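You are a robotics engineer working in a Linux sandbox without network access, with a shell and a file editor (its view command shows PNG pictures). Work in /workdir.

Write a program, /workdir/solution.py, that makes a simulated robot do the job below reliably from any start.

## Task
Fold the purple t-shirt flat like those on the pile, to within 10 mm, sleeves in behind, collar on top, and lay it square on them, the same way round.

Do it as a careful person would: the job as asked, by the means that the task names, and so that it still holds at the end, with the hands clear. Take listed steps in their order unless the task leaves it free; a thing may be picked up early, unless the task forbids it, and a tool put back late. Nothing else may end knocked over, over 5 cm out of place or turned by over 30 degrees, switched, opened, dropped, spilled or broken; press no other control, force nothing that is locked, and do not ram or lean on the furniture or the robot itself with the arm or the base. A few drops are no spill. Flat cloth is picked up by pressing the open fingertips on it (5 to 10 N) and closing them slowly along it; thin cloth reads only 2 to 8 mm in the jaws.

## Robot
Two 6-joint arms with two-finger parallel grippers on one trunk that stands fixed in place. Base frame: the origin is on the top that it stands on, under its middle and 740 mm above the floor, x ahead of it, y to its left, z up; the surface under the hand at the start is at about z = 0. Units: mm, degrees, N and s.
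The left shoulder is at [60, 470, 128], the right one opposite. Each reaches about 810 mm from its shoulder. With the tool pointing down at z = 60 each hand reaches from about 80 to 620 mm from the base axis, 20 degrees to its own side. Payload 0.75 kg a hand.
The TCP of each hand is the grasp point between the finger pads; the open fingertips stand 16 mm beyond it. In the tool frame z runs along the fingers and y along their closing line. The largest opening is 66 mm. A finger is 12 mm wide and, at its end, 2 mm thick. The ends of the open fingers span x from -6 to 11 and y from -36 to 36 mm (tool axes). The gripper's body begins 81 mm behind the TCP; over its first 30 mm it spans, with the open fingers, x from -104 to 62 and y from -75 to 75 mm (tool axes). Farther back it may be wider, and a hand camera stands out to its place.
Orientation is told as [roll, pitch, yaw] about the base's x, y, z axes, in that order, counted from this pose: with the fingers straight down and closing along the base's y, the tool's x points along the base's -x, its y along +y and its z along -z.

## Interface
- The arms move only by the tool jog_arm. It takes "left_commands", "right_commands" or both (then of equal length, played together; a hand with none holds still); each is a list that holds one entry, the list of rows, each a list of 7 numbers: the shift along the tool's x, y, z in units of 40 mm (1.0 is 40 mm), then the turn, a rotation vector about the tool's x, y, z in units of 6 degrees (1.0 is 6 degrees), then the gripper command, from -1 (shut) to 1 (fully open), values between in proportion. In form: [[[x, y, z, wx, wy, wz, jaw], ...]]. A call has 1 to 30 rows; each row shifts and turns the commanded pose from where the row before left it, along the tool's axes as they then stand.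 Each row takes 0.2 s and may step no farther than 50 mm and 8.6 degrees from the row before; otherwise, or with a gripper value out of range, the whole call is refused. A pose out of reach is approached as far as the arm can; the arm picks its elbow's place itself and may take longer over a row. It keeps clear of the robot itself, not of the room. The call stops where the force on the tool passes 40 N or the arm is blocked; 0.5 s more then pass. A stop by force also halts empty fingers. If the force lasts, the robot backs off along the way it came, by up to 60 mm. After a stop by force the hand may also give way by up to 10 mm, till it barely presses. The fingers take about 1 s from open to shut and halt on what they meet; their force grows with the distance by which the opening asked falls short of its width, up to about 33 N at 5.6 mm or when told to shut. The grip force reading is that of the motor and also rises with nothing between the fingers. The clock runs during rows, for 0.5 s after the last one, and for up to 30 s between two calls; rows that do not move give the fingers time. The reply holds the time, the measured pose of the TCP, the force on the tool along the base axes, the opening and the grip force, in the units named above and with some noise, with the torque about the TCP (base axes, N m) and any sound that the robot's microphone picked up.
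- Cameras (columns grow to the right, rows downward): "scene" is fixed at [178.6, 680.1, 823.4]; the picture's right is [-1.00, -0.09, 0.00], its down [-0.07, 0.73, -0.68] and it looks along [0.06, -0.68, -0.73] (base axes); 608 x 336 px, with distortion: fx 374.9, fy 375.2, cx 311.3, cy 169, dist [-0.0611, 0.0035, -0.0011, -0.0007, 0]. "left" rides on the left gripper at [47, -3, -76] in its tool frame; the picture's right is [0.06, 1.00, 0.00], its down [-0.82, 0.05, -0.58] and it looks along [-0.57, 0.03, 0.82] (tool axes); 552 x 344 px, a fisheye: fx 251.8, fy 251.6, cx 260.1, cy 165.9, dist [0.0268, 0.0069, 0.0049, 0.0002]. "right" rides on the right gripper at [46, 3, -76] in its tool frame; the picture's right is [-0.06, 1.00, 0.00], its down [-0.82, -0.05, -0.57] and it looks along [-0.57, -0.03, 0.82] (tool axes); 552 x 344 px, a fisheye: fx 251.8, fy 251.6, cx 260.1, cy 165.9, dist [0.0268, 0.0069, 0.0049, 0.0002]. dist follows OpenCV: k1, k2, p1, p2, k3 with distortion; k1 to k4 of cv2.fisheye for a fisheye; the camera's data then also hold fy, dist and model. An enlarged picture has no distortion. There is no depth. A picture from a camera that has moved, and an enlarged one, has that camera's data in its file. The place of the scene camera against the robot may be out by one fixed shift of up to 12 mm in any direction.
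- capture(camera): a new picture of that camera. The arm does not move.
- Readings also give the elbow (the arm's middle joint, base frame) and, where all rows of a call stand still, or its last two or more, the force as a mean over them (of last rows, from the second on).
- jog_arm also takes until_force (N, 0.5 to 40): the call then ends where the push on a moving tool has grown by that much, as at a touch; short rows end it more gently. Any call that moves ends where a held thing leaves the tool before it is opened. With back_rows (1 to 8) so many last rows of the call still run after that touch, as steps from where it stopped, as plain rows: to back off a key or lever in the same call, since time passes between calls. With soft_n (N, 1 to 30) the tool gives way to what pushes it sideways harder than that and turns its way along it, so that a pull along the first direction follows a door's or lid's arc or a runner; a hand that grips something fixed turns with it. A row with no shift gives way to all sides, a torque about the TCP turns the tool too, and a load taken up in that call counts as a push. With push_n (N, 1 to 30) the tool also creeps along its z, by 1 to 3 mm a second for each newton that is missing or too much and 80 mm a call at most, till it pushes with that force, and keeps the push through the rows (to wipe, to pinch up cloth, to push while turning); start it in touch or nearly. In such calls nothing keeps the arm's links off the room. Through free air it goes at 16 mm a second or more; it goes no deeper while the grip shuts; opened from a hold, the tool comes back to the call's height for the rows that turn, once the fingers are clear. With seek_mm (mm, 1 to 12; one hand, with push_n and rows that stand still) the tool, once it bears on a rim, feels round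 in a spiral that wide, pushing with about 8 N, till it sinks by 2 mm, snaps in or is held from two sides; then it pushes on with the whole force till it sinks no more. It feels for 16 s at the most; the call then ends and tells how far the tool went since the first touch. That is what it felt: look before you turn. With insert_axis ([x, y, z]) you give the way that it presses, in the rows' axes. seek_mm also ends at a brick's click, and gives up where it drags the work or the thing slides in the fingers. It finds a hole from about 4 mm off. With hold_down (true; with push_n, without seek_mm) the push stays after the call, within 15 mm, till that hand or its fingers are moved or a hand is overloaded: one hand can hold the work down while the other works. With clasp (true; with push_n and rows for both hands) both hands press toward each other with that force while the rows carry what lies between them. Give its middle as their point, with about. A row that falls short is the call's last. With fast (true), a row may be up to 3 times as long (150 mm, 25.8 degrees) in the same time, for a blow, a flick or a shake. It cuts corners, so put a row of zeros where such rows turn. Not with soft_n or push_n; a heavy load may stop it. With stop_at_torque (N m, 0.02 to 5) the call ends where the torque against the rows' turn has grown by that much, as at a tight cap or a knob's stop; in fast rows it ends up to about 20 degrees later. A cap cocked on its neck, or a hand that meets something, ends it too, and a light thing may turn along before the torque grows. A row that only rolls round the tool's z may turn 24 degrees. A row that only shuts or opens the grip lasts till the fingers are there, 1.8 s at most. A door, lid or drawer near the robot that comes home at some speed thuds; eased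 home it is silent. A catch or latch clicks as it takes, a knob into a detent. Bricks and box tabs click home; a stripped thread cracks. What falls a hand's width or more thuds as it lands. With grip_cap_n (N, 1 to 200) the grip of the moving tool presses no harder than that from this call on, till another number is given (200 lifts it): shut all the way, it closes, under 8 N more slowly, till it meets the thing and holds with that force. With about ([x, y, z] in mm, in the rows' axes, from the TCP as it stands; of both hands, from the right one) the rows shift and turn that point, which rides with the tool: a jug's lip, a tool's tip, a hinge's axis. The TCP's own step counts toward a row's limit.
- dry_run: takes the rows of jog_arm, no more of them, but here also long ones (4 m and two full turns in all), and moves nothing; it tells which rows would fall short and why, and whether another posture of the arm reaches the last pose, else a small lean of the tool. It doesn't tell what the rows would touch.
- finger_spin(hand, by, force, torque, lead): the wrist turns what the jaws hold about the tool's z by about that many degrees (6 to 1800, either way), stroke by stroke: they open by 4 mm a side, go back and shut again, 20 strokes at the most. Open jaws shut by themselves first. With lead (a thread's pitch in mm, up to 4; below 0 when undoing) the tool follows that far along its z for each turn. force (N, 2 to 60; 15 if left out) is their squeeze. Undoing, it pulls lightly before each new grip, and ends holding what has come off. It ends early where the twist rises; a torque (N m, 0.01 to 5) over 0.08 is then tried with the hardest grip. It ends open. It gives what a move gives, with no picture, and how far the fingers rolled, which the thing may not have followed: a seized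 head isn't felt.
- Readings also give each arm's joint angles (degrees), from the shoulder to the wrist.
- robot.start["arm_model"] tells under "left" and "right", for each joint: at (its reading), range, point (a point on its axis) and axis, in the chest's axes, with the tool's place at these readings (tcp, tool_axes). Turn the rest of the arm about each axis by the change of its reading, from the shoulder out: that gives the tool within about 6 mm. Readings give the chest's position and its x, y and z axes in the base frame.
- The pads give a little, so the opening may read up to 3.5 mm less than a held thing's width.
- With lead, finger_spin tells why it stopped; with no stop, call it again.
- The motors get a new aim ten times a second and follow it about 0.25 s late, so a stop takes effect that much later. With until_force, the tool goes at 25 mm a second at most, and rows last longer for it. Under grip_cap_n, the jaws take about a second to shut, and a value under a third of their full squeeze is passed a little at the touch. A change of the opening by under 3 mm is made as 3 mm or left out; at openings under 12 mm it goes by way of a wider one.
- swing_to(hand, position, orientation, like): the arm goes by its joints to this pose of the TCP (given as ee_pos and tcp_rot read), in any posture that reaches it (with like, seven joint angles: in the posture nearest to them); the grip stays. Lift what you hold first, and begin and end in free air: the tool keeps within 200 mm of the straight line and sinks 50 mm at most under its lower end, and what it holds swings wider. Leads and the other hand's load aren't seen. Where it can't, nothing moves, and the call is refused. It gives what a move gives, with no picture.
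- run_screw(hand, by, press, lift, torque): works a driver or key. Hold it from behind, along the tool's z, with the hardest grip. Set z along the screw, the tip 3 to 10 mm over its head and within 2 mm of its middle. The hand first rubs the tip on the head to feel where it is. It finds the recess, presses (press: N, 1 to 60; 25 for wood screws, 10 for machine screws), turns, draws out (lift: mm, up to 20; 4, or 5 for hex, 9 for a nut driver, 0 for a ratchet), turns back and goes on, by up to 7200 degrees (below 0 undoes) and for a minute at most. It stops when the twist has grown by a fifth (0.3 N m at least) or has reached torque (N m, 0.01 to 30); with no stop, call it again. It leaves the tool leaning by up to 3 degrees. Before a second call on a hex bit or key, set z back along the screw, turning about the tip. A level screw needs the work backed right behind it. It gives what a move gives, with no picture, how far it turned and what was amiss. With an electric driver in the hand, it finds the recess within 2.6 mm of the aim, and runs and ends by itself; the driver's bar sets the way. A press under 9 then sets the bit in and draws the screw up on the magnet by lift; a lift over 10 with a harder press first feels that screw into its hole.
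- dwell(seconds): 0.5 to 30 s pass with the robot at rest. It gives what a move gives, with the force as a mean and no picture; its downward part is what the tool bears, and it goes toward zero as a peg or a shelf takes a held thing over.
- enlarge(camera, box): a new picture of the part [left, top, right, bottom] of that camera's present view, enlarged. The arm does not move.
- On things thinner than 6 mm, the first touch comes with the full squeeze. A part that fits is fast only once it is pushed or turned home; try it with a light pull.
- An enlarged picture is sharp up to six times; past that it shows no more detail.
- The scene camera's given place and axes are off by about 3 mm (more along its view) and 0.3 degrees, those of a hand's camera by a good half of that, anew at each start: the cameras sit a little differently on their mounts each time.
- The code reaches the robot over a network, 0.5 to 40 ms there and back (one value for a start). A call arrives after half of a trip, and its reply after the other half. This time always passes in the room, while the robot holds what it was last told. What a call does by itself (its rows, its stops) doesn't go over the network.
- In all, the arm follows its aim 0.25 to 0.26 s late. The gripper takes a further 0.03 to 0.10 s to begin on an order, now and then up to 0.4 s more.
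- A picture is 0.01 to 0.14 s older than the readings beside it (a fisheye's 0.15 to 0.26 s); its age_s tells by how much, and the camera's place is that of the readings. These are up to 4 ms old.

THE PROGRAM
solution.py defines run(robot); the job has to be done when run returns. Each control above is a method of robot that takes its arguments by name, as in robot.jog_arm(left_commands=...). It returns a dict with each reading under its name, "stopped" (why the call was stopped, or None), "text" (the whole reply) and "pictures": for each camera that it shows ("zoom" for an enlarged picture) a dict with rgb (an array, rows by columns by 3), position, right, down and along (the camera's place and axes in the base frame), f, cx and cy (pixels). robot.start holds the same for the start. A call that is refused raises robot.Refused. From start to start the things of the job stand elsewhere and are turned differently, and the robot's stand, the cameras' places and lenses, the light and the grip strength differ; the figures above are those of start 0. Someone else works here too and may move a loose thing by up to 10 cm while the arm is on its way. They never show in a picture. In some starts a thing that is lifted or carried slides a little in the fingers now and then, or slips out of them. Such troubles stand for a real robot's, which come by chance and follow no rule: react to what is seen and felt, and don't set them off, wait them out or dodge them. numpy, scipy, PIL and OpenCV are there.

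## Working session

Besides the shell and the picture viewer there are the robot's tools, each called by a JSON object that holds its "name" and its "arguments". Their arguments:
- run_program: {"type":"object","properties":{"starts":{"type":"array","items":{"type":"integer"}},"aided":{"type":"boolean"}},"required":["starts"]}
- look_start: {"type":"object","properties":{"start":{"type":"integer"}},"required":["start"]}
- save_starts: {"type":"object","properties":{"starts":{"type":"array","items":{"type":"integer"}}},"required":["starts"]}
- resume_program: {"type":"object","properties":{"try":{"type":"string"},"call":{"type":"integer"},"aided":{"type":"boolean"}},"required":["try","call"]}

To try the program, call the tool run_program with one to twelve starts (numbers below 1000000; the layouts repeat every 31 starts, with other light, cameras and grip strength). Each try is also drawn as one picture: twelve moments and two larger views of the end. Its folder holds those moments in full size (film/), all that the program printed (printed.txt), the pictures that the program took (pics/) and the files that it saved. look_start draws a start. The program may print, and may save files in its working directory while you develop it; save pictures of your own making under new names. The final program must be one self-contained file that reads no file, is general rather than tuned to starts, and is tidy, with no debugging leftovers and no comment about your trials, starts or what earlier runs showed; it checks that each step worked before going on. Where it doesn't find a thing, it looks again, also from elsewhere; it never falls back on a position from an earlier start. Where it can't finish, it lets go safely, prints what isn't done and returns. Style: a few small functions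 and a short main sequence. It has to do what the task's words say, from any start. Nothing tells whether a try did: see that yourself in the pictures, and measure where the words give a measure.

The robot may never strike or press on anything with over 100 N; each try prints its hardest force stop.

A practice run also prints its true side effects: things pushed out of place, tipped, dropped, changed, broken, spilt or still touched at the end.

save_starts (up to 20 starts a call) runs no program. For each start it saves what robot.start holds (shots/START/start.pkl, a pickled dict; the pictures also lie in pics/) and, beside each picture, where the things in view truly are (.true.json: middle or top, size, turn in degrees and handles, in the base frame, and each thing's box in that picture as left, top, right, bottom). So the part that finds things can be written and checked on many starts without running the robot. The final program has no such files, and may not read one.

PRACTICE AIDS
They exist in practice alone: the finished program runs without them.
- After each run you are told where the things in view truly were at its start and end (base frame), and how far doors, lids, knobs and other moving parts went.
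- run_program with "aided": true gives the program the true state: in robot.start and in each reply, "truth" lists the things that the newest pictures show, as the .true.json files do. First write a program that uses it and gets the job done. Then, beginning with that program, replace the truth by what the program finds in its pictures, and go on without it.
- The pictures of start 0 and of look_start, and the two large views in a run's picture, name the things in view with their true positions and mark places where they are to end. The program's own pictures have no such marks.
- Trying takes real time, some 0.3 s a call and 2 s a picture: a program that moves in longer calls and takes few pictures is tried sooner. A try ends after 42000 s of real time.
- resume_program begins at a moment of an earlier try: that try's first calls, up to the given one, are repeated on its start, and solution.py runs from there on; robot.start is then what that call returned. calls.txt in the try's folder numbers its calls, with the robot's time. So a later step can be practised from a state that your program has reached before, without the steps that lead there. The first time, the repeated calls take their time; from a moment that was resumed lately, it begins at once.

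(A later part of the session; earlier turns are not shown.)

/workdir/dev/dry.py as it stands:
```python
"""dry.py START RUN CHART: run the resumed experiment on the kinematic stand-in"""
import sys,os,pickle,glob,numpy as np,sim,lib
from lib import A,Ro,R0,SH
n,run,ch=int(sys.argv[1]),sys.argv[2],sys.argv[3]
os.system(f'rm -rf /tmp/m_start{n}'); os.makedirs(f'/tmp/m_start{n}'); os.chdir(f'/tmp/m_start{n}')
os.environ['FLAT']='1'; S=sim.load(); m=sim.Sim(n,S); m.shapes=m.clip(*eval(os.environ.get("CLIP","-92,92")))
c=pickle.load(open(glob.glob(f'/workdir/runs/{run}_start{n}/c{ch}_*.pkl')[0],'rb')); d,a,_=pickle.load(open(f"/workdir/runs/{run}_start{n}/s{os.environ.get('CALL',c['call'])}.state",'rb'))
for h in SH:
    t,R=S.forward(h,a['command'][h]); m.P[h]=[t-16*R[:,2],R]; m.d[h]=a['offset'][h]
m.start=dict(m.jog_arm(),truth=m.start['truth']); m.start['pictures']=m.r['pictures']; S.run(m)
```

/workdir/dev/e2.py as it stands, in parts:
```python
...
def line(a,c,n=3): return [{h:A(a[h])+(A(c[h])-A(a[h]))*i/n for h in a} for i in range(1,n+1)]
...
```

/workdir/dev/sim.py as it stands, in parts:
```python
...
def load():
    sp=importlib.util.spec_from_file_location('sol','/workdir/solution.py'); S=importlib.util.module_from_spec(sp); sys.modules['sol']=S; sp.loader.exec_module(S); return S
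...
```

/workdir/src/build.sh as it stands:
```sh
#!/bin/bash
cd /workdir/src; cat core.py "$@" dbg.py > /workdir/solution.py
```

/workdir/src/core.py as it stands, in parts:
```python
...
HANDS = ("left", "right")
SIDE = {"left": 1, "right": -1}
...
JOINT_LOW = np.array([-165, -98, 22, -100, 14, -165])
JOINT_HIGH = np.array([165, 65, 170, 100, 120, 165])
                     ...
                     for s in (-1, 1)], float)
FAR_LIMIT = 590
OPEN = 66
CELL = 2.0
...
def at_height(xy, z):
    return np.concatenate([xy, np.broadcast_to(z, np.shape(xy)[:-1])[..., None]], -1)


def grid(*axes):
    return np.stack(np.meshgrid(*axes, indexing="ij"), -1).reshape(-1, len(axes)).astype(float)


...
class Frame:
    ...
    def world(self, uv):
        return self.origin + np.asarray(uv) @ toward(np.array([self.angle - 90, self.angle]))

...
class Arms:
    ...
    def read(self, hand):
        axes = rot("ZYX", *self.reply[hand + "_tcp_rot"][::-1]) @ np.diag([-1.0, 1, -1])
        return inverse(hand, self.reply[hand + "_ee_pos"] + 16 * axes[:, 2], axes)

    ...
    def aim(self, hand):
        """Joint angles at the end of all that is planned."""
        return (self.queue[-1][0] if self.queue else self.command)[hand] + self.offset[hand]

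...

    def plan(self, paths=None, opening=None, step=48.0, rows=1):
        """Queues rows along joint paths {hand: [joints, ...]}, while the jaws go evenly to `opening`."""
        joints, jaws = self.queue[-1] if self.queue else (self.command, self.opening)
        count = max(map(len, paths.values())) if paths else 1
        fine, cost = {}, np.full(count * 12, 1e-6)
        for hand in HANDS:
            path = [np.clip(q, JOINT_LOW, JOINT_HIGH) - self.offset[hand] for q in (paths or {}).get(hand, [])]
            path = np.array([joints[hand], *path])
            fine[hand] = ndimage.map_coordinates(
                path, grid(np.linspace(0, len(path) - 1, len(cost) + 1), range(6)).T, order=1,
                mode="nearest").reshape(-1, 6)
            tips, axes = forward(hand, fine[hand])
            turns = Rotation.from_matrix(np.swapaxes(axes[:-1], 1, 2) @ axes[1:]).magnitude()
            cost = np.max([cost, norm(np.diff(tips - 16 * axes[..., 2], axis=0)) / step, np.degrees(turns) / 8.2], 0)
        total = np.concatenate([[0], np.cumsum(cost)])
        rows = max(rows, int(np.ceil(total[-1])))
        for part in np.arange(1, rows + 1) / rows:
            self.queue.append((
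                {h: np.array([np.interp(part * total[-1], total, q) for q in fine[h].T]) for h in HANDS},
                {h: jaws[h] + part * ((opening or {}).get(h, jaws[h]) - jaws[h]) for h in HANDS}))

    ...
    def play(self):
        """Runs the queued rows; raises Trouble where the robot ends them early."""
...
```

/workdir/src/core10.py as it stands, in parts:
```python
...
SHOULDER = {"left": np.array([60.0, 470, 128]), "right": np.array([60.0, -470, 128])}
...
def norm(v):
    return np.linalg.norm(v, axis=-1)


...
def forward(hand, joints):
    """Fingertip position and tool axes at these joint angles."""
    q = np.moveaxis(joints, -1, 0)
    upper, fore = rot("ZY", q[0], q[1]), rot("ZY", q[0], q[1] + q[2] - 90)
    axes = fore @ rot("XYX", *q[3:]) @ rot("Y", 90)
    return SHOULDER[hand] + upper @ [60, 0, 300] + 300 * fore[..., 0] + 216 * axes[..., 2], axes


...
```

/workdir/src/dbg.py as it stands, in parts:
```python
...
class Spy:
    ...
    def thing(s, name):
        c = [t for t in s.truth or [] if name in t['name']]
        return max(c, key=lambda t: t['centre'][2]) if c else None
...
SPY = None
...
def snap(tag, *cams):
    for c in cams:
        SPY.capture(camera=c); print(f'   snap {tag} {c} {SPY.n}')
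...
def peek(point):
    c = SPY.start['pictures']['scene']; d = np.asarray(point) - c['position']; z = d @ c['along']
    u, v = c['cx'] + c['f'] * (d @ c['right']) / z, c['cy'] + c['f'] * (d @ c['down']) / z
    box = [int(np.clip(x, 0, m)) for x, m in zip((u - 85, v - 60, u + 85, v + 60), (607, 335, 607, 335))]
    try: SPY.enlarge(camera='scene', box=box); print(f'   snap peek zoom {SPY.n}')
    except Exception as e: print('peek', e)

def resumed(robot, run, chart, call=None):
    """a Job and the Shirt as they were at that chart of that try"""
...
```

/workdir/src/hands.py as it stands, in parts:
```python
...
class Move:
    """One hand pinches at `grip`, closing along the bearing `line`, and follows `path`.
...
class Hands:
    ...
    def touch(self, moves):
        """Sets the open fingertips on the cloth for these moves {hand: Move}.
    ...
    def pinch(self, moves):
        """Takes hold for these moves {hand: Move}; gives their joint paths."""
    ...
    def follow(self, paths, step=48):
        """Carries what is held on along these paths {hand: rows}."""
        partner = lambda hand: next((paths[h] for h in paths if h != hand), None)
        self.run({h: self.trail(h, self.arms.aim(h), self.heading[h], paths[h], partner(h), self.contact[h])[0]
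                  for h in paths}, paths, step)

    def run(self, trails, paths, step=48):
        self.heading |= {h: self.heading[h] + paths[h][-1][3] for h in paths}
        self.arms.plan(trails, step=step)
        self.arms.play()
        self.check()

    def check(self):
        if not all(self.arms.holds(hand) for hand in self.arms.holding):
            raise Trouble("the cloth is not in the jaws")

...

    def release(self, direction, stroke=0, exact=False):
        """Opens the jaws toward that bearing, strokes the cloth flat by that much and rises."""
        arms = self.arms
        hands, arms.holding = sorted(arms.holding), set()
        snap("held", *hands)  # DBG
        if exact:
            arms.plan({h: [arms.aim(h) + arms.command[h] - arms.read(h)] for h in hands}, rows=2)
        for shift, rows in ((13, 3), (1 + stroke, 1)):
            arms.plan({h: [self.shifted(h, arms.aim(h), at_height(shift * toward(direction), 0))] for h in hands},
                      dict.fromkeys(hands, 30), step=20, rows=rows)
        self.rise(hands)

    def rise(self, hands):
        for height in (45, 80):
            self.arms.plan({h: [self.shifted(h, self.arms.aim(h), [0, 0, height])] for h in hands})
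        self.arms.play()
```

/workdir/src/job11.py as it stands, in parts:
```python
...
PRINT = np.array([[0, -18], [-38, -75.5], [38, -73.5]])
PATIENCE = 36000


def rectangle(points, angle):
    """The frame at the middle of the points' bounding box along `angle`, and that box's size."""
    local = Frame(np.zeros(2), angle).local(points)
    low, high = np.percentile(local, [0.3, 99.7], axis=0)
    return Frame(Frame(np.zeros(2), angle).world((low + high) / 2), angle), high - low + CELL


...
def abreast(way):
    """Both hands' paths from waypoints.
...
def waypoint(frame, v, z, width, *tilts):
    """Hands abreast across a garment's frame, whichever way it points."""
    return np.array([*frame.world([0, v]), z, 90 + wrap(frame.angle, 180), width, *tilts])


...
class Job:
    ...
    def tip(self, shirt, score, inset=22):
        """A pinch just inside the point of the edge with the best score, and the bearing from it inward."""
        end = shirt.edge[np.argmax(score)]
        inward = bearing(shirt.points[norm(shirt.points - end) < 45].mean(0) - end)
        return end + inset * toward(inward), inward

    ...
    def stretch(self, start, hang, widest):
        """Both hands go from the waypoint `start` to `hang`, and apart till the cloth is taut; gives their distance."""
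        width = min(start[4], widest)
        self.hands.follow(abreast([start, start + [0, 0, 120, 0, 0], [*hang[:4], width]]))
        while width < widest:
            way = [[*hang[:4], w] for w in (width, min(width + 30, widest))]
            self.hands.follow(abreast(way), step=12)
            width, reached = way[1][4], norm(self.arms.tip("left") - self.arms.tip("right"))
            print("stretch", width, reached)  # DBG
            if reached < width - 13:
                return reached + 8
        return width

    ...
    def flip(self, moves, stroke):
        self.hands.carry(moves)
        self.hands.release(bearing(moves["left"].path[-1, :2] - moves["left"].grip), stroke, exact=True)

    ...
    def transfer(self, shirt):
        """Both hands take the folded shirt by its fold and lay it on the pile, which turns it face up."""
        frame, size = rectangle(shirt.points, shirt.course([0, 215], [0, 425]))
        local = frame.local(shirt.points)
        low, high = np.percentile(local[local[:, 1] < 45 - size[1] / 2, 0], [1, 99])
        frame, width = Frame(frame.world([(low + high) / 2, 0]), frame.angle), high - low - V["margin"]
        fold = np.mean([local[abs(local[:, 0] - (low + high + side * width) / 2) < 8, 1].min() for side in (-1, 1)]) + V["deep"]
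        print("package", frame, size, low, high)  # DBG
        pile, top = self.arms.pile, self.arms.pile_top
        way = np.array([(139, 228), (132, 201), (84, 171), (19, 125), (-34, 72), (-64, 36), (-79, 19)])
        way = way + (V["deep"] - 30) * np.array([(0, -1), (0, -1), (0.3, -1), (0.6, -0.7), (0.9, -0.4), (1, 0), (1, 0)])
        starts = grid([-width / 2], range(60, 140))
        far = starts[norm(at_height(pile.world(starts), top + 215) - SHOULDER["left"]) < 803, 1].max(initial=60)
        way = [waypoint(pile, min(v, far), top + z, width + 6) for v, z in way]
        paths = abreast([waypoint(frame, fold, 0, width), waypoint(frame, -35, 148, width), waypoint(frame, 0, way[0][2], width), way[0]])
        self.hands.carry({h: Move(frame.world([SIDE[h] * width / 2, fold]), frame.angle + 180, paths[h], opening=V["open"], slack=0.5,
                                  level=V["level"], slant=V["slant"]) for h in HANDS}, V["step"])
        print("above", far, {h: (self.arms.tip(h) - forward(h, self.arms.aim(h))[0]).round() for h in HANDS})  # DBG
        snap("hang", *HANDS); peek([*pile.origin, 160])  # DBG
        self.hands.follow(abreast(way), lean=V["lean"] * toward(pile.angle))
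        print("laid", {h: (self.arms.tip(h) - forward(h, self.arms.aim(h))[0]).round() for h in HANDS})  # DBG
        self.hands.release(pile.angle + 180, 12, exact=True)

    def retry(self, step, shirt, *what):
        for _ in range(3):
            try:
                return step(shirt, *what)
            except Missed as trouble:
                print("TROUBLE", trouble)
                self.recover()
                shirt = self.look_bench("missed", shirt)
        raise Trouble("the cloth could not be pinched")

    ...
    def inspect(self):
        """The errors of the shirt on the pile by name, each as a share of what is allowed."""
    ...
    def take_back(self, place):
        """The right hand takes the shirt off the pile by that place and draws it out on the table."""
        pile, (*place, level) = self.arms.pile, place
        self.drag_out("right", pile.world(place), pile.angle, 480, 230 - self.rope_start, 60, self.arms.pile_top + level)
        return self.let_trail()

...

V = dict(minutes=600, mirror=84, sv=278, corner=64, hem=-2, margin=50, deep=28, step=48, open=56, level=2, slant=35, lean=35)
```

```bash
cd /workdir/dev; cat > fr.py <<'E'
import numpy as np, cv2, sim
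S=sim.load(); np.set_printoptions(precision=2,suppress=True,linewidth=200)
W=np.full((1000,1800,3),255,np.uint8)
for r,n in enumerate((0,12,20,3)):
    D=np.load(f'/workdir/runs/028_start{n}/friction.npy'); side=D[:,0]; old,cmd,bef,rd=(D[:,1+6*i:7+6*i] for i in range(4))
    e=cmd-rd; dq=cmd-bef
    for j in range(6):
        for k in range(len(D)):
            cv2.circle(W,(int(j*300+150+np.clip(dq[k,j],-29,29)*5),int(r*250+125-np.clip(e[k,j],-4,4)*30)),2,(255,0,0) if side[k]>0 else (0,0,255),-1)
        cv2.line(W,(j*300,r*250+125),(j*300+299,r*250+125),(0,0,0)); cv2.rectangle(W,(j*300,r*250),(j*300+300,r*250+250),(0,0,0))
    for s in (1,-1):
        m=side==s
        print(n,s,'up',np.array([e[m&(dq[:,j]>3),j].mean() for j in range(6)]),'down',np.array([e[m&(dq[:,j]<-3),j].mean() for j in range(6)]),'sd',np.array([e[m&(dq[:,j]>3),j].std() for j in range(6)]))
cv2.imwrite('/tmp/a.png',W)
E
python3 fr.py
```

```text
0 1 up [ 0.55  0.25 -0.04 -0.21 -0.09  0.61] down [ 0.7  -0.32 -0.99 -1.42 -0.58 -0.04] sd [1.07 0.29 0.28 0.64 1.27 0.67]
0 -1 up [-0.24 -0.01  0.46  1.16  0.17  0.11] down [-0.59 -0.89 -0.71  0.45 -0.37 -0.52] sd [0.34 0.29 0.24 0.42 0.32 0.3 ]
12 1 up [0.43 0.31 0.51 0.04 0.1  0.34] down [-0.12 -0.58 -0.71 -0.81 -0.36 -0.34] sd [0.39 0.44 0.34 0.84 0.41 0.61]
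12 -1 up [-0.12  0.03  0.43  1.   -0.    0.02] down [-0.62 -1.16 -0.35  0.51 -0.62 -0.58] sd [0.35 0.4  0.53 0.44 0.4  0.33]
20 1 up [ 0.44 -0.18  0.38 -0.1  -0.1   0.43] down [ 0.07 -1.2  -0.46 -0.83 -0.52 -0.32] sd [0.22 0.32 0.43 0.41 0.31 0.33]
20 -1 up [-0.35  0.09  0.15  1.38  0.1  -0.06] down [-0.62 -1.11 -0.65  0.62 -0.47 -0.67] sd [0.19 0.41 0.38 0.37 0.28 0.45]
3 1 up [ 0.69  0.08  0.3  -0.31  0.07  0.64] down [ 0.12 -0.92 -0.78 -0.92 -0.53 -0.26] sd [0.38 0.27 0.25 0.23 0.27 0.3 ]
3 -1 up [-0.37  0.15  0.27  1.48  0.01  0.08] down [-0.88 -0.82 -0.85  0.67 -0.54 -0.68] sd [0.58 0.3  0.24 0.54 0.49 0.43]
```

View /tmp/a.png

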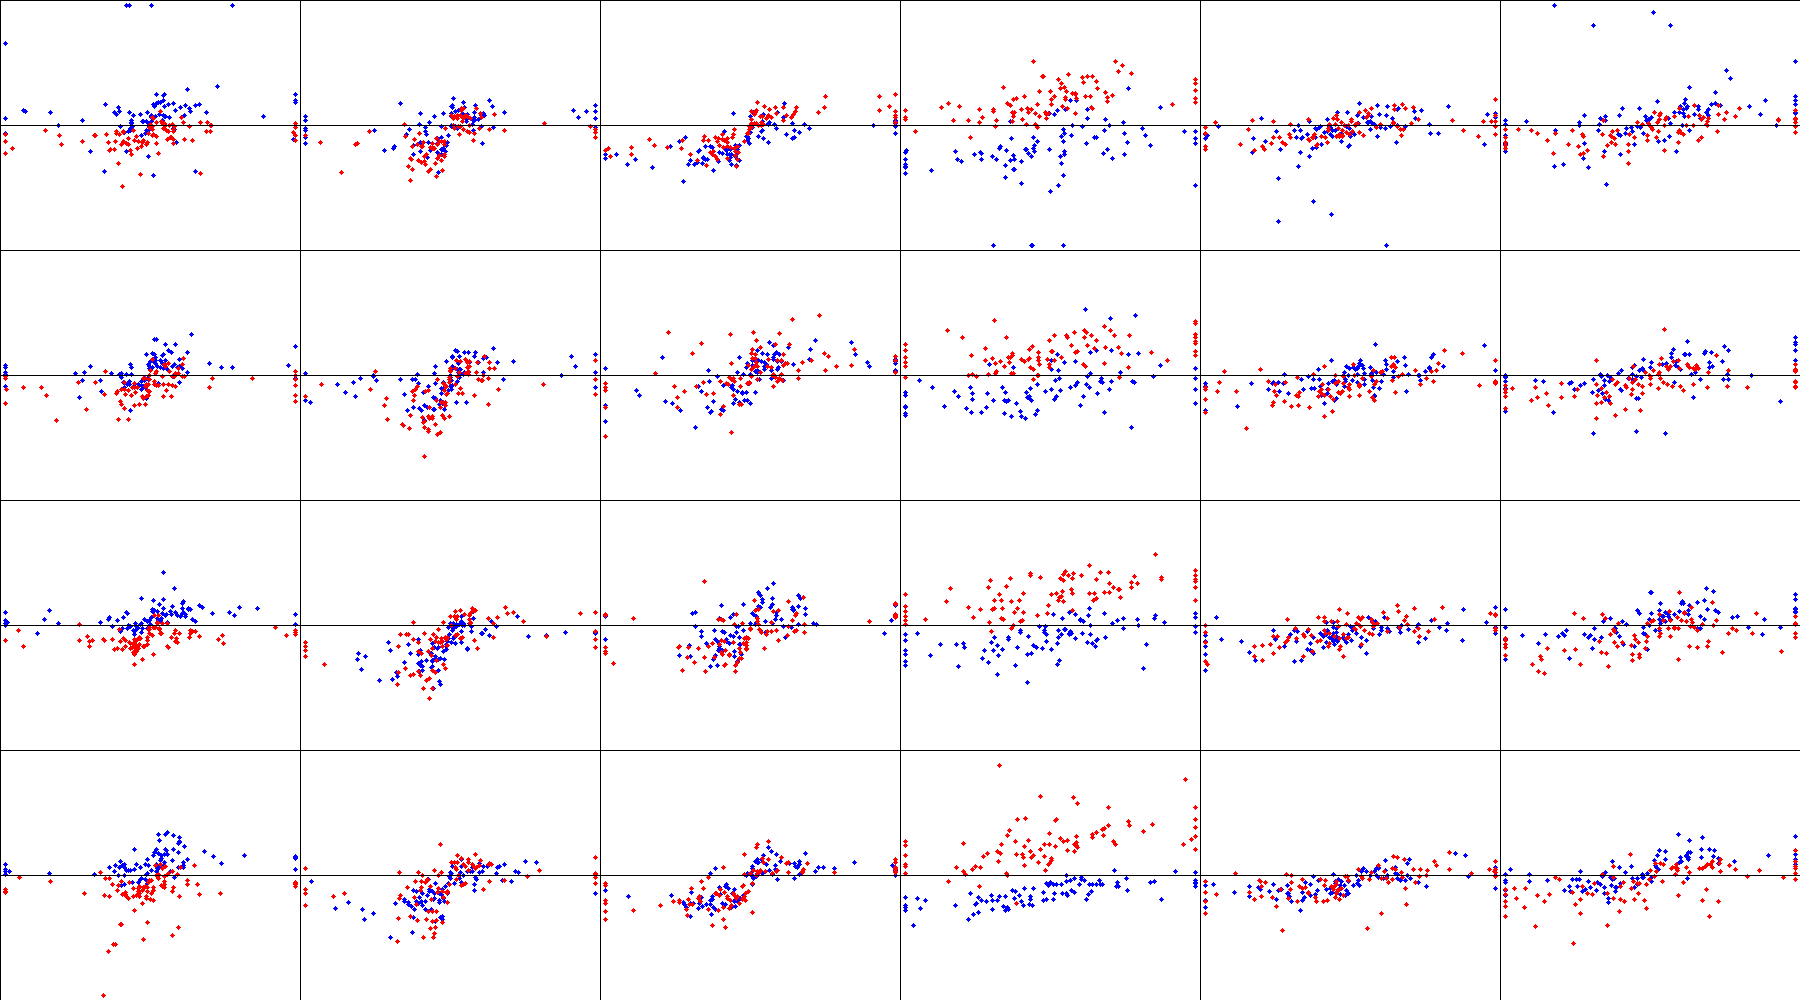

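```bash
cd /workdir/dev; cat > fr2.py <<'E'
import numpy as np, sim
from scipy.optimize import least_squares
S=sim.load(); np.set_printoptions(precision=2,suppress=True,linewidth=200)
def jac(q):
    t0,a0=S.forward('left',q); out=[]
    for j in range(6):
        t,a=S.forward('left',q+np.eye(6)[j]*0.01)
        pts=lambda t,a:np.stack([t,t-216*a[...,2],t+100*a[...,0]],-2)
        out.append((pts(t,a)-pts(t0,a0))/0.01)
    return np.stack(out,1)   # n,6,3pts,3
def feats(cmd,dq):
    J=jac(cmd); return np.concatenate([np.tanh(dq/2)[...,None],J[...,2]],-1),J[:,:,0]
allX=[];allE=[];allJ=[];ids=[]
for n in (0,12,20,3):
    D=np.load(f'/workdir/runs/028_start{n}/friction.npy'); side=D[:,0]; old,cmd,bef,rd=(D[:,1+6*i:7+6*i] for i in range(4))
    X,J=feats(cmd,cmd-bef); e=cmd-rd; ok=abs(e).max(1)<4
    allX.append(X[ok]);allE.append(e[ok]);allJ.append(J[ok]);ids.append((n*10+side)[ok])
X,E,J,I=map(np.concatenate,(allX,allE,allJ,ids))
def rep(tag,R): 
    t=np.einsum('nj,njk->nk',R,J); print(tag.ljust(22),'joint sd',R.std(0),'tip rms',np.sqrt((t**2).mean(0)),'p95 z',np.percentile(abs(t[:,2]),95).round(1))
rep('raw',E)
def fit(X,E,const=None):
    R=E.copy(); C=[]
    for j in range(6):
        A=X[:,j] if const is None else np.c_[X[:,j],const]
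        c=least_squares(lambda c:np.r_[A@c-E[:,j],0.05*c],np.zeros(A.shape[1]),loss='soft_l1',f_scale=0.3).x; R[:,j]-=A@c; C.append(c)
    return R,np.array(C)
R,C=fit(X[...,:1],E); rep('sign only',R)
R,C=fit(X,E); rep('global',R); print(C)
R,C=fit(X,E,((I%10==1)*2.-1)[:,None]); rep('global+side',R); print(C)
R=E.copy()
for i in np.unique(I):
    m=I==i; R[m],C=fit(X[m],E[m],np.ones((m.sum(),1))); print(i,'d',C[:,0],'const',C[:,-1])
rep('per arm',R)
E
python3 fr2.py
```

```text
raw                    joint sd [0.58 0.67 0.67 0.93 0.43 0.58] tip rms [2.48 3.35 8.32] p95 z 16.5
sign only              joint sd [0.53 0.49 0.46 0.87 0.36 0.47] tip rms [1.76 2.36 6.21] p95 z 13.2
global                 joint sd [0.53 0.4  0.46 0.88 0.36 0.47] tip rms [1.95 1.86 3.  ] p95 z 5.9
[[ 0.27  0.    0.    0.  ]
 [ 0.57 -0.06  0.11  0.03]
 [ 0.56  0.03 -0.01  0.01]
 [ 0.39 -0.21  0.    0.17]
 [ 0.22  0.14  0.   -0.04]
 [ 0.35  0.    0.   -0.03]]
global+side            joint sd [0.41 0.4  0.45 0.5  0.36 0.44] tip rms [1.84 1.78 3.12] p95 z 6.0
[[ 0.24 -0.    0.    0.    0.32]
 [ 0.58 -0.07  0.11  0.03  0.05]
 [ 0.56  0.03 -0.01  0.01 -0.02]
 [ 0.34  0.02 -0.    0.   -0.7 ]
 [ 0.22  0.15 -0.   -0.04 -0.02]
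 [ 0.36  0.   -0.   -0.04  0.18]]
-1.0 d [0.21 0.6  0.61 0.37 0.21 0.31] const [-0.35  0.8   0.32  0.6  -0.01 -0.16]
1.0 d [0.23 0.51 0.51 0.38 0.22 0.4 ] const [ 0.28  0.9   0.59 -0.63 -0.04  0.1 ]
29.0 d [0.19 0.65 0.59 0.39 0.26 0.41] const [-0.43  1.19  0.88  0.97 -0.04 -0.2 ]
31.0 d [0.28 0.62 0.57 0.32 0.26 0.44] const [ 0.35  0.88 -1.01 -0.59 -0.23  0.18]
119.0 d [0.25 0.62 0.44 0.29 0.23 0.32] const [-0.34  1.3   1.78  0.77 -0.27 -0.24]
121.0 d [0.3  0.55 0.58 0.37 0.22 0.35] const [ 0.15  0.79 -1.88 -0.42 -0.02  0.09]
199.0 d [0.19 0.62 0.52 0.31 0.26 0.34] const [-0.44  1.18  4.27  1.02 -0.13 -0.36]
201.0 d [0.21 0.63 0.46 0.31 0.17 0.35] const [ 0.23  0.43  1.64 -0.45 -0.25  0.04]
per arm                joint sd [0.4  0.29 0.41 0.45 0.34 0.42] tip rms [1.71 1.65 2.58] p95 z 4.9
```

```bash
cd /workdir/dev; cat >> fr2.py <<'E'
Q=[];DQ=[]
for n in (0,12,20,3):
    D=np.load(f'/workdir/runs/028_start{n}/friction.npy'); old,cmd,bef,rd=(D[:,1+6*i:7+6*i] for i in range(4)); ok=abs(cmd-rd).max(1)<4
    Q.append(cmd[ok]);DQ.append((cmd-old)[ok])
Q,DQ=np.concatenate(Q),np.concatenate(DQ)
t,a=S.forward('left',Q); r=S.norm((t-S.SHOULDER['left'])[:,:2]); rw=S.norm((t-216*a[...,2]-S.SHOULDER['left'])[:,:2])
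for w in (1,2,3,5):
  for name,F in (('r',[r]),('r,1',[r,r*0+500]),('rw',[rw]),('rw,1',[rw,r*0+500]),('r,rw',[r,rw]),('r,rw,1',[r,rw,r*0+500])):
    T=np.tanh(DQ/w)*[0.25,0.6,0.55,0.35,0.22,0.35]
    tz=np.einsum('nj,nj->n',E-T,J[...,2]); A=np.stack(F,1)*J[:,1,2:]/1000
    c=least_squares(lambda c:A@c-tz,np.zeros(len(F)),loss='soft_l1',f_scale=3).x
    R=E-T; R[:,1]-=np.stack(F,1)@c/1000; rep(f'{w} {name} {c}',R)
E
python3 fr2.py | tail -24
```

```text
1 r [-1.55]            joint sd [0.54 0.43 0.47 0.89 0.37 0.47] tip rms [2.57 1.76 2.77] p95 z 5.7
1 r,1 [-2.63  1.09]    joint sd [0.54 0.4  0.47 0.89 0.37 0.47] tip rms [2.42 1.66 2.64] p95 z 5.3
1 rw [-1.94]           joint sd [0.54 0.39 0.47 0.89 0.37 0.47] tip rms [2.37 1.72 2.9 ] p95 z 5.7
1 rw,1 [-2.49  0.43]   joint sd [0.54 0.36 0.47 0.89 0.37 0.47] tip rms [2.26 1.67 2.88] p95 z 5.8
1 r,rw [-1.29 -0.33]   joint sd [0.54 0.42 0.47 0.89 0.37 0.47] tip rms [2.54 1.75 2.77] p95 z 5.5
1 r,rw,1 [-2.13 -0.81  1.21] joint sd [0.54 0.37 0.47 0.89 0.37 0.47] tip rms [2.33 1.62 2.61] p95 z 5.3
2 r [-1.54]            joint sd [0.54 0.43 0.47 0.89 0.36 0.47] tip rms [2.56 1.78 2.79] p95 z 5.4
2 r,1 [-2.62  1.07]    joint sd [0.54 0.4  0.47 0.89 0.36 0.47] tip rms [2.42 1.68 2.66] p95 z 5.3
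2 rw [-1.93]           joint sd [0.54 0.39 0.47 0.89 0.36 0.47] tip rms [2.36 1.75 2.94] p95 z 5.9
2 rw,1 [-2.43  0.39]   joint sd [0.54 0.37 0.47 0.89 0.36 0.47] tip rms [2.27 1.71 2.91] p95 z 5.9
2 r,rw [-1.33 -0.27]   joint sd [0.54 0.42 0.47 0.89 0.36 0.47] tip rms [2.54 1.77 2.79] p95 z 5.4
2 r,rw,1 [-2.17 -0.72  1.18] joint sd [0.54 0.38 0.47 0.89 0.36 0.47] tip rms [2.34 1.65 2.64] p95 z 5.3
3 r [-1.54]            joint sd [0.55 0.44 0.48 0.88 0.36 0.47] tip rms [2.57 1.8  2.91] p95 z 5.8
3 r,1 [-2.57  1.02]    joint sd [0.55 0.41 0.48 0.88 0.36 0.47] tip rms [2.43 1.72 2.79] p95 z 5.4
3 rw [-1.93]           joint sd [0.55 0.4  0.48 0.88 0.36 0.47] tip rms [2.37 1.77 3.07] p95 z 6.3
3 rw,1 [-2.36  0.33]   joint sd [0.55 0.38 0.48 0.88 0.36 0.47] tip rms [2.29 1.74 3.05] p95 z 6.5
3 r,rw [-1.36 -0.23]   joint sd [0.55 0.43 0.48 0.88 0.36 0.47] tip rms [2.55 1.79 2.91] p95 z 5.8
3 r,rw,1 [-2.17 -0.64  1.12] joint sd [0.55 0.39 0.48 0.88 0.36 0.47] tip rms [2.36 1.69 2.78] p95 z 5.6
5 r [-1.54]            joint sd [0.55 0.46 0.49 0.88 0.36 0.47] tip rms [2.58 1.85 3.2 ] p95 z 6.6
5 r,1 [-2.47  0.92]    joint sd [0.55 0.43 0.49 0.88 0.36 0.47] tip rms [2.47 1.78 3.1 ] p95 z 6.5
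5 rw [-1.93]           joint sd [0.55 0.42 0.49 0.88 0.36 0.47] tip rms [2.39 1.84 3.35] p95 z 6.9
5 rw,1 [-2.19  0.2 ]   joint sd [0.55 0.41 0.49 0.88 0.36 0.47] tip rms [2.35 1.82 3.34] p95 z 7.1
5 r,rw [-1.44 -0.13]   joint sd [0.55 0.45 0.49 0.88 0.36 0.47] tip rms [2.57 1.85 3.2 ] p95 z 6.6
5 r,rw,1 [-2.17 -0.47  0.98] joint sd [0.55 0.42 0.49 0.88 0.36 0.47] tip rms [2.42 1.77 3.09] p95 z 6.5
```

```bash
cd /workdir/src; python3 - <<'E'
def rep(a,b):
    global s
    assert s.count(a)==1,(a,s.count(a))
    s=s.replace(a,b)
s=open('core.py').read()
rep("FAR_LIMIT = 590\n","JOINT_FRICTION = np.array([0.25, 0.6, 0.55, 0.35, 0.22, 0.35])\nFAR_LIMIT = 590\n")
rep('''    def plan(self, paths=None''','''    def leading(self, hand, trail):
        """The joint path to ask for, so that the soft joints follow `trail` in spite of friction and weight."""
        path = np.array([self.read(hand) + self.offset[hand], *trail])
        friction = JOINT_FRICTION * np.tanh(np.diff(path, axis=0) / 1.5)
        path[:, 1] -= (norm((forward(hand, path)[0] - SHOULDER[hand])[:, :2]) - 205) / 380
        return np.stack([path[:-1] + friction, path[1:] + friction], 1).reshape(-1, 6)

    def plan(self, paths=None''')
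rep('count = max(map(len, paths.values())) if paths else 1','count = max(map(len, paths.values())) if paths else 1')
rep("path = [np.clip(q, JOINT_LOW, JOINT_HIGH) - self.offset[hand] for q in (paths or {}).get(hand, [])]","path = [np.clip(q, JOINT_LOW, JOINT_HIGH) - self.offset[hand] for q in (paths or {}).get(hand, [])]")
open('core.py','w').write(s)
s=open('hands.py').read()
rep("self.arms.plan(trails, step=step)","self.arms.plan({h: self.arms.leading(h, trails[h]) for h in trails}, step=step)")
rep("self.arms.play()\n        self.check()","self.arms.play()\n        print('   off', {h: (self.arms.tip(h) - forward(h, trails[h][-1])[0]).round().tolist() for h in trails})  # DBG\n        self.check()")
rep("def release(self, direction, stroke=0, exact=False):","def release(self, direction, stroke=0):")
rep('''        if exact:
            arms.plan({h: [arms.aim(h) + arms.command[h] - arms.read(h)] for h in hands}, rows=2)
''','')
open('hands.py','w').write(s)
s=open('job11.py').read()
rep("moves[\"left\"].grip), stroke, exact=True)","moves[\"left\"].grip), stroke)")
rep("if reached < width - 13:\n                return reached + 8","if reached < width - 9:\n                return reached + 5")
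a=s.index("        way = np.array([(139, 228)"); b=s.index("    def retry")
s=s[:a]+'''        starts = grid([-width / 2], range(60, 140))
        far = starts[norm(at_height(pile.world(starts), top + 215) - SHOULDER["left"]) < 803, 1].max(initial=60)
        up = [waypoint(frame, v, z, width, 25, lean) for v, z, lean in ((fold, 0, -35), (-35, 148, -15), (0, top + 230, 0))]
        down = [waypoint(pile, min(v, far), top + z, width + 6, 25, lean) for v, z, lean in LAYING]
        paths = abreast(up + down)
        self.hands.pinch({h: Move(frame.world([SIDE[h] * width / 2, fold]), frame.angle + 180, paths[h], opening=V["open"], slack=0.5,
                                  level=V["level"], slant=V["slant"]) for h in HANDS})
        self.hands.follow(abreast(up + down[:1]), V["step"])
        snap("hang", *HANDS); peek([*pile.origin, 160])  # DBG
        self.hands.follow(abreast(down[:3]), V["down"])  # DBG
        self.hands.follow(abreast(down[2:]), V["down"])
        self.hands.release(pile.angle + 180, 12)

'''+s[b:]
rep("PATIENCE = 36000\n","LAYING = ((139, 230, 0), (132, 203, 5), (83, 173, 10), (18, 126, 18), (-36, 73, 25), (-66, 36, 30), (-81, 19, 35))\nPATIENCE = 36000\n")
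rep("lean=35)","down=48)")
open('job11.py','w').write(s)
E
cat > x8.py <<'E'


def job(robot):
    print(V)
    j, shirt = resumed(robot, "025", "15", 203)
    j.retry(j.transfer, shirt)
    print("ERRORS", {k: round(float(v), 2) for k, v in j.inspect().items()})
    j.take_back([60, 70, 24])
E
./build.sh hands.py job11.py x8.py; cd ../dev;  CALL=203 CLIP="-84,84,215" timeout 500 python3 dry.py 12 025 15 2>&1 | tail -5; cut -c1-230 /tmp/m_start12/log.txt | grep -v "snap\|take<" | head -45; python3 charts.py 026 1.5 1 100,600,-100,400 12:loosen
```

```text
Sun Jan  3 01:35:20 2027
{'minutes': 600, 'mirror': 84, 'sv': 278, 'corner': 64, 'hem': -2, 'margin': 50, 'deep': 28, 'step': 48, 'open': 56, 'level': 2, 'slant': 35, 'down': 48}
package Frame(origin=array([187.1, 212.2]), angle=np.float64(160.4201642299776)) [171.2 206.3] -80.78233197901527 85.08808409364687
touch 76 {'left': (array([273., 243.]), 340, array([ 159., -230.,   81.,   42.,   42.,  -10.]), array([ -76.,   45.,   63.,  -48.,   25., -153.])), 'right': (array([234., 134.]), 340, array([ 206., -342.,   81.,   42.,   23.,   36
#1 touch<pinch<transfer<retry t=7.0 dt=6.5 real=0 | l p=[345, 328, 196] F=[0, 0, 0] gap=58.10526315789474 | r p=[295, 20, 198] F=[0, 0, 1] gap=58.10526315789474 
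#2 touch<pinch<transfer<retry t=9.9 dt=2.9 real=0 | l p=[310, 228, 56] F=[0, 0, 0] gap=56.0 | r p=[265, 119, 61] F=[0, 0, 1] gap=56.0 
#3 touch<pinch<transfer<retry t=11.0 dt=1.1 real=0 | l p=[310, 229, 24] F=[0, 0, 0] gap=56.0 | r p=[265, 119, 29] F=[0, 0, 1] gap=56.0 
lag {'left': array([0., 0., 0.]), 'right': array([-0. ,  0. ,  0.1])}
#4 pinch<transfer<retry t=13.1 dt=2.1 real=0 | l p=[288, 237, 1] F=[0, 0, 0] gap=3 | r p=[243, 127, 1] F=[0, 0, 1] gap=3 
#7 follow<transfer<retry t=18.2 dt=5.1 real=0 | l p=[358, -142, 317] F=[0, 0, 0] gap=3 | r p=[412, -265, 308] F=[0, 0, 1] gap=3 
   off {'left': [0.0, 1.0, 14.0], 'right': [1.0, -1.0, 3.0]}
#11 follow<transfer<retry t=19.3 dt=1.1 real=0 | l p=[304, -166, 256] F=[0, 0, 0] gap=3 | r p=[353, -287, 251] F=[0, 0, 1] gap=3 
   off {'left': [-4.0, 1.0, 8.0], 'right': [-3.0, -1.0, 2.0]}
#12 follow<transfer<retry t=21.2 dt=1.9 real=0 | l p=[152, -228, 103] F=[0, 0, 0] gap=3 | r p=[199, -350, 93] F=[0, 0, 1] gap=3 
   off {'left': [-2.0, -1.0, 10.0], 'right': [-1.0, 0.0, -2.0]}
#15 rise<release<transfer<retry t=23.1 dt=1.9 real=0 | l p=[128, -234, 224] F=[0, 0, 0] gap=30.0 | r p=[178, -361, 218] F=[0, 0, 1] gap=30.0 
== chart 01_end after call 33 {'centre': [107.0, 166.0, 30.0], 'top_z': 78.0, 'own_corners': [[80.0, 190.0, 2.0], [111.0, 240.0, 2.0], [79.0, 213.0, 23.0], [139.0, 153.0, 1.0]], 'lies_open': 0.21, 'neck': [163.0, 211.0, 3.0]}
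JUDGE no print 8219
ERRORS {'front': inf}
touch 52 {'right': (array([ 345., -284.]), 23, array([345., 230.,  60.,   0.,   0.,   0.,   0.]), array([ 66.,  56.,  47.,  21.,  20., -62.]))}
#34 touch<pinch<carry<drag_out t=59.2 dt=6.5 real=0 | r p=[346, -285, 186] F=[0, 0, 1] gap=44.0 
#35 touch<pinch<carry<drag_out t=60.1 dt=0.9 real=0 | r p=[346, -285, 136] F=[0, 0, 1] gap=44.0 
#36 touch<pinch<carry<drag_out t=61.2 dt=1.1 real=0 | r p=[346, -285, 104] F=[0, 0, 1] gap=44.0 
lag {'right': array([-0.1,  0. , -0. ])}
#37 pinch<carry<drag_out<take_back t=62.3 dt=1.1 real=0 | r p=[346, -285, 96] F=[0, 0, 1] gap=3 
#39 carry<drag_out<take_back t=68.8 dt=6.5 real=0 | r p=[339, 218, 120] F=[0, 0, 1] gap=3 
#40 carry<drag_out<take_back t=69.5 dt=0.7 real=0 | r p=[339, 218, 72] F=[0, 0, 1] gap=3 
   off {'right': [-0.0, -0.0, 8.0]}
Traceback (most recent call last):
  File "/workdir/solution.py", line 1239, in run
    try: job(SPY)
         ~~~^^^^^
  File "/workdir/solution.py", line 1199, in job
    j.take_back([60, 70, 24])
    ~~~~~~~~~~~^^^^^^^^^^^^^^
  File "/workdir/solution.py", line 1171, in take_back
    return self.let_trail()
           ~~~~~~~~~~~~~~^^
  File "/workdir/solution.py", line 889, in let_trail
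    self.hands.release(90)
    ~~~~~~~~~~~~~~~~~~^^^^
  File "/workdir/solution.py", line 726, in release
    self.rise(hands)
    ~~~~~~~~~^^^^^^^
  File "/workdir/solution.py", line 731, in rise
```

View /tmp/a.png

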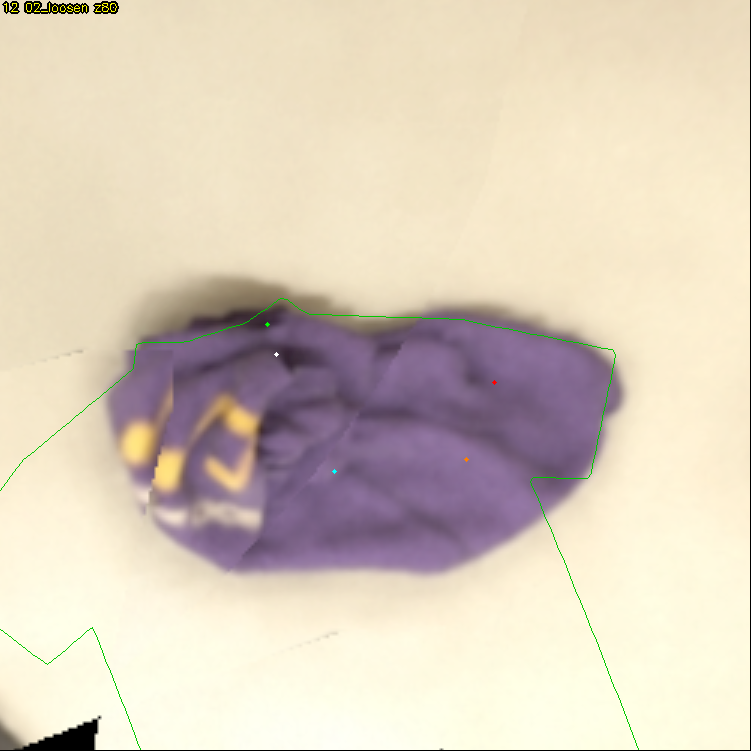

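```bash
cd /workdir/dev; tail -12 /tmp/m_start12/log.txt | cut -c1-200; grep -n "out of reach\|Refused" sim.py mock.py | head; sed -n 1,60p mock.py
```

```text
    ~~~~~~~~~~~~~~^^
  File "/workdir/solution.py", line 205, in play
    self.reply = self.robot.jog_arm(**{hand + "_commands": [self.rows(hand, states)] for hand in moving})
                 ~~~~~~~~~~~~~~~~~~^^^^^^^^^^^^^^^^^^^^^^^^^^^^^^^^^^^^^^^^^^^^^^^^^^^^^^^^^^^^^^^^^^^^^^
  File "/workdir/solution.py", line 1213, in call
    t = _time.time(); r = getattr(s.robot, name)(**k); s.n += 1
                          ~~~~~~~~~~~~~~~~~~~~~~^^^^^
  File "/workdir/dev/sim.py", line 39, in jog_arm
    if 'take_back' in L: raise TimeoutError('done')
                         ^^^^^^^^^^^^^^^^^^^^^^^^^^
TimeoutError: done
END Sun Jan  3 01:35:22 2027
sim.py:7:    class Refused(Exception): pass
mock.py:4:    class Refused(Exception): pass
from lib import *
import pickle
class Mock:
    class Refused(Exception): pass
    def __init__(s,n):
        s.start=pickle.load(open(f'/workdir/shots/{n}/start.pkl','rb')); s.start['truth']=json.load(open(f'/workdir/shots/{n}/pics/000_scene.true.json'))['things']
        s.r=dict(s.start); s.P={h:list(pose(s.r,h)) for h in SH}
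    def jog_arm(s,**k):
        r=dict(s.r); r['text']=''
        for h in SH:
            for row in k.get(h+'_commands',[[]])[0]:
                assert np.linalg.norm(row[:3])*40<=(150 if k.get('fast') else 50) and np.linalg.norm(row[3:6])*6<=(25.8 if k.get('fast') else 8.6) and abs(row[6])<=1,row
                p,R=s.P[h]; s.P[h]=[p+R@row[:3]*40,R@Ro.from_rotvec(A(row[3:6])*6,degrees=True).as_matrix()]
                if not ok(h,*s.P[h],0): print('   mock: unreachable',h,s.P[h][0].round(),ik(h,*s.P[h]))
            r[h+'_ee_pos']=s.P[h][0].round(1).tolist(); r[h+'_tcp_rot']=Ro.from_matrix(s.P[h][1]@R0).as_euler('xyz',degrees=True).round(1).tolist()
        r['time']+=0.5+0.2*max(len(k.get(h+'_commands',[[]])[0]) for h in SH); s.r=r; return r
    def dwell(s,seconds): return s.r
    def capture(s,camera): return {'pictures':s.start['pictures']}
    def enlarge(s,camera,box): return {'pictures':{'zoom':s.start['pictures'][camera]}}
if __name__=='__main__':
    import importlib; n=int(sys.argv[2]); os.makedirs(f'/tmp/m_start{n}',exist_ok=True); os.chdir(f'/tmp/m_start{n}')
    importlib.import_module(sys.argv[1]).run(Mock(n))
```

```bash
cd /workdir/src; cat > x8.py <<'E'


def job(robot):
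    print(V)
    j, shirt = resumed(robot, "025", "15", 203)
    j.retry(j.transfer, shirt)
    print("ERRORS", {k: round(float(v), 2) for k, v in j.inspect().items()})
    arms, pile = j.arms, j.arms.pile
    for u, v in ((-45, -92), (45, -92), (-55, -20), (55, -20)):
        p = pile.world([u, v])
        pressing = j.hands.touch({"right": Move(p, pile.angle + 90, np.array([[*p, 200, 0, 0, 0]]), opening=66, anchored=False, level=arms.pile_top + 18)})[1]
        arms.plan({"right": [pressing("right", at_height(p, -5))]}, rows=3)
        arms.play()
        j.hands.rise(["right"])
        snap("pressed", "right"); print(SPY.thing("choir")["top_z"], SPY.thing("choir")["centre"])
    print("ERRORS", {k: round(float(v), 2) for k, v in j.inspect().items()})
E
./build.sh hands.py job11.py x8.py; cd ../dev;  CALL=203 CLIP="-84,84,215" timeout 500 python3 dry.py 12 025 15 2>&1 | tail -5; cut -c1-200 /tmp/m_start12/log.txt | grep -v "snap\|take<" | tail -12
```

```text
78.0 [107.0, 166.0, 30.0]
touch 1 {'right': (array([ 260., -314.]), 113, array([ 260., -314.,  200.,    0.,    0.,    0.]), array([ 38., -19., 112.,   0.,  87.,  15.]))}
#49 touch<<module> t=73.0 dt=1.9 real=0 | r p=[264, -316, 131] F=[0, 0, 1] gap=66.0 
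#50 touch<<module> t=74.1 dt=1.1 real=0 | r p=[264, -316, 99] F=[0, 0, 1] gap=66.0 
lag {'right': array([-0. , -0.1,  0. ])}
#51 <module> t=75.2 dt=1.1 real=0 | r p=[264, -316, 87] F=[0, 0, 1] gap=66.0 
#52 rise<<module> t=76.3 dt=1.1 real=0 | r p=[265, -316, 212] F=[0, 0, 1] gap=66.0 
78.0 [107.0, 166.0, 30.0]
== chart 02_end after call 70 {'centre': [107.0, 166.0, 30.0], 'top_z': 78.0, 'own_corners': [[80.0, 190.0, 2.0], [111.0, 240.0, 2.0], [79.0, 213.0, 23.0], [139.0, 153.0, 1.0]], 'lies_open': 0.21, 'ne
JUDGE no print 8055
ERRORS {'front': inf}
END Sun Jan  3 01:36:43 2027
```

{"name": "resume_program", "arguments": {"try": "025_start12", "call": 469, "aided": true}}

```text
start 12: the program ran to its end; ended at 989 s after 70 calls; force stops 0; side effects: none; picture: runs/029_start12/film.png
truly, at the start (base frame, mm): purple choir t-shirt middle [107.0, 166.0, 30.0], its own corners (two of the hem, then the upper outer ends) [[80.0, 190.0, 2.0], [111.0, 240.0, 2.0], [79.0, 213.0, 23.0], [139.0, 153.0, 1.0]], the middle of its top edge [163.0, 211.0, 3.0], 21% lying open; music book middle [557.0, -403.0, 24.0], turned -1.0 degrees; music book middle [558.0, -403.0, 8.0], turned -1.0 degrees; folded purple t-shirt middle [257.0, -259.0, 52.0], turned -67.0 degrees; folded purple t-shirt middle [256.0, -263.0, 31.0], turned -66.0 degrees; folded purple t-shirt middle [264.0, -264.0, 10.0], turned -69.0 degrees; stock box middle [630.0, 500.0, 28.0], turned -95.0 degrees
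truly, at the end (base frame, mm): purple choir t-shirt middle [242.0, -277.0, 77.0], its own corners (two of the hem, then the upper outer ends) [[297.0, -225.0, 64.0], [356.0, -281.0, 68.0], [235.0, -219.0, 84.0], [278.0, -326.0, 75.0]], the middle of its top edge [352.0, -255.0, 64.0], 26% lying open; stock box middle [630.0, 500.0, 28.0], turned -95.0 degrees; folded purple t-shirt middle [257.0, -259.0, 52.0], turned -67.0 degrees; folded purple t-shirt middle [256.0, -263.0, 31.0], turned -66.0 degrees
```

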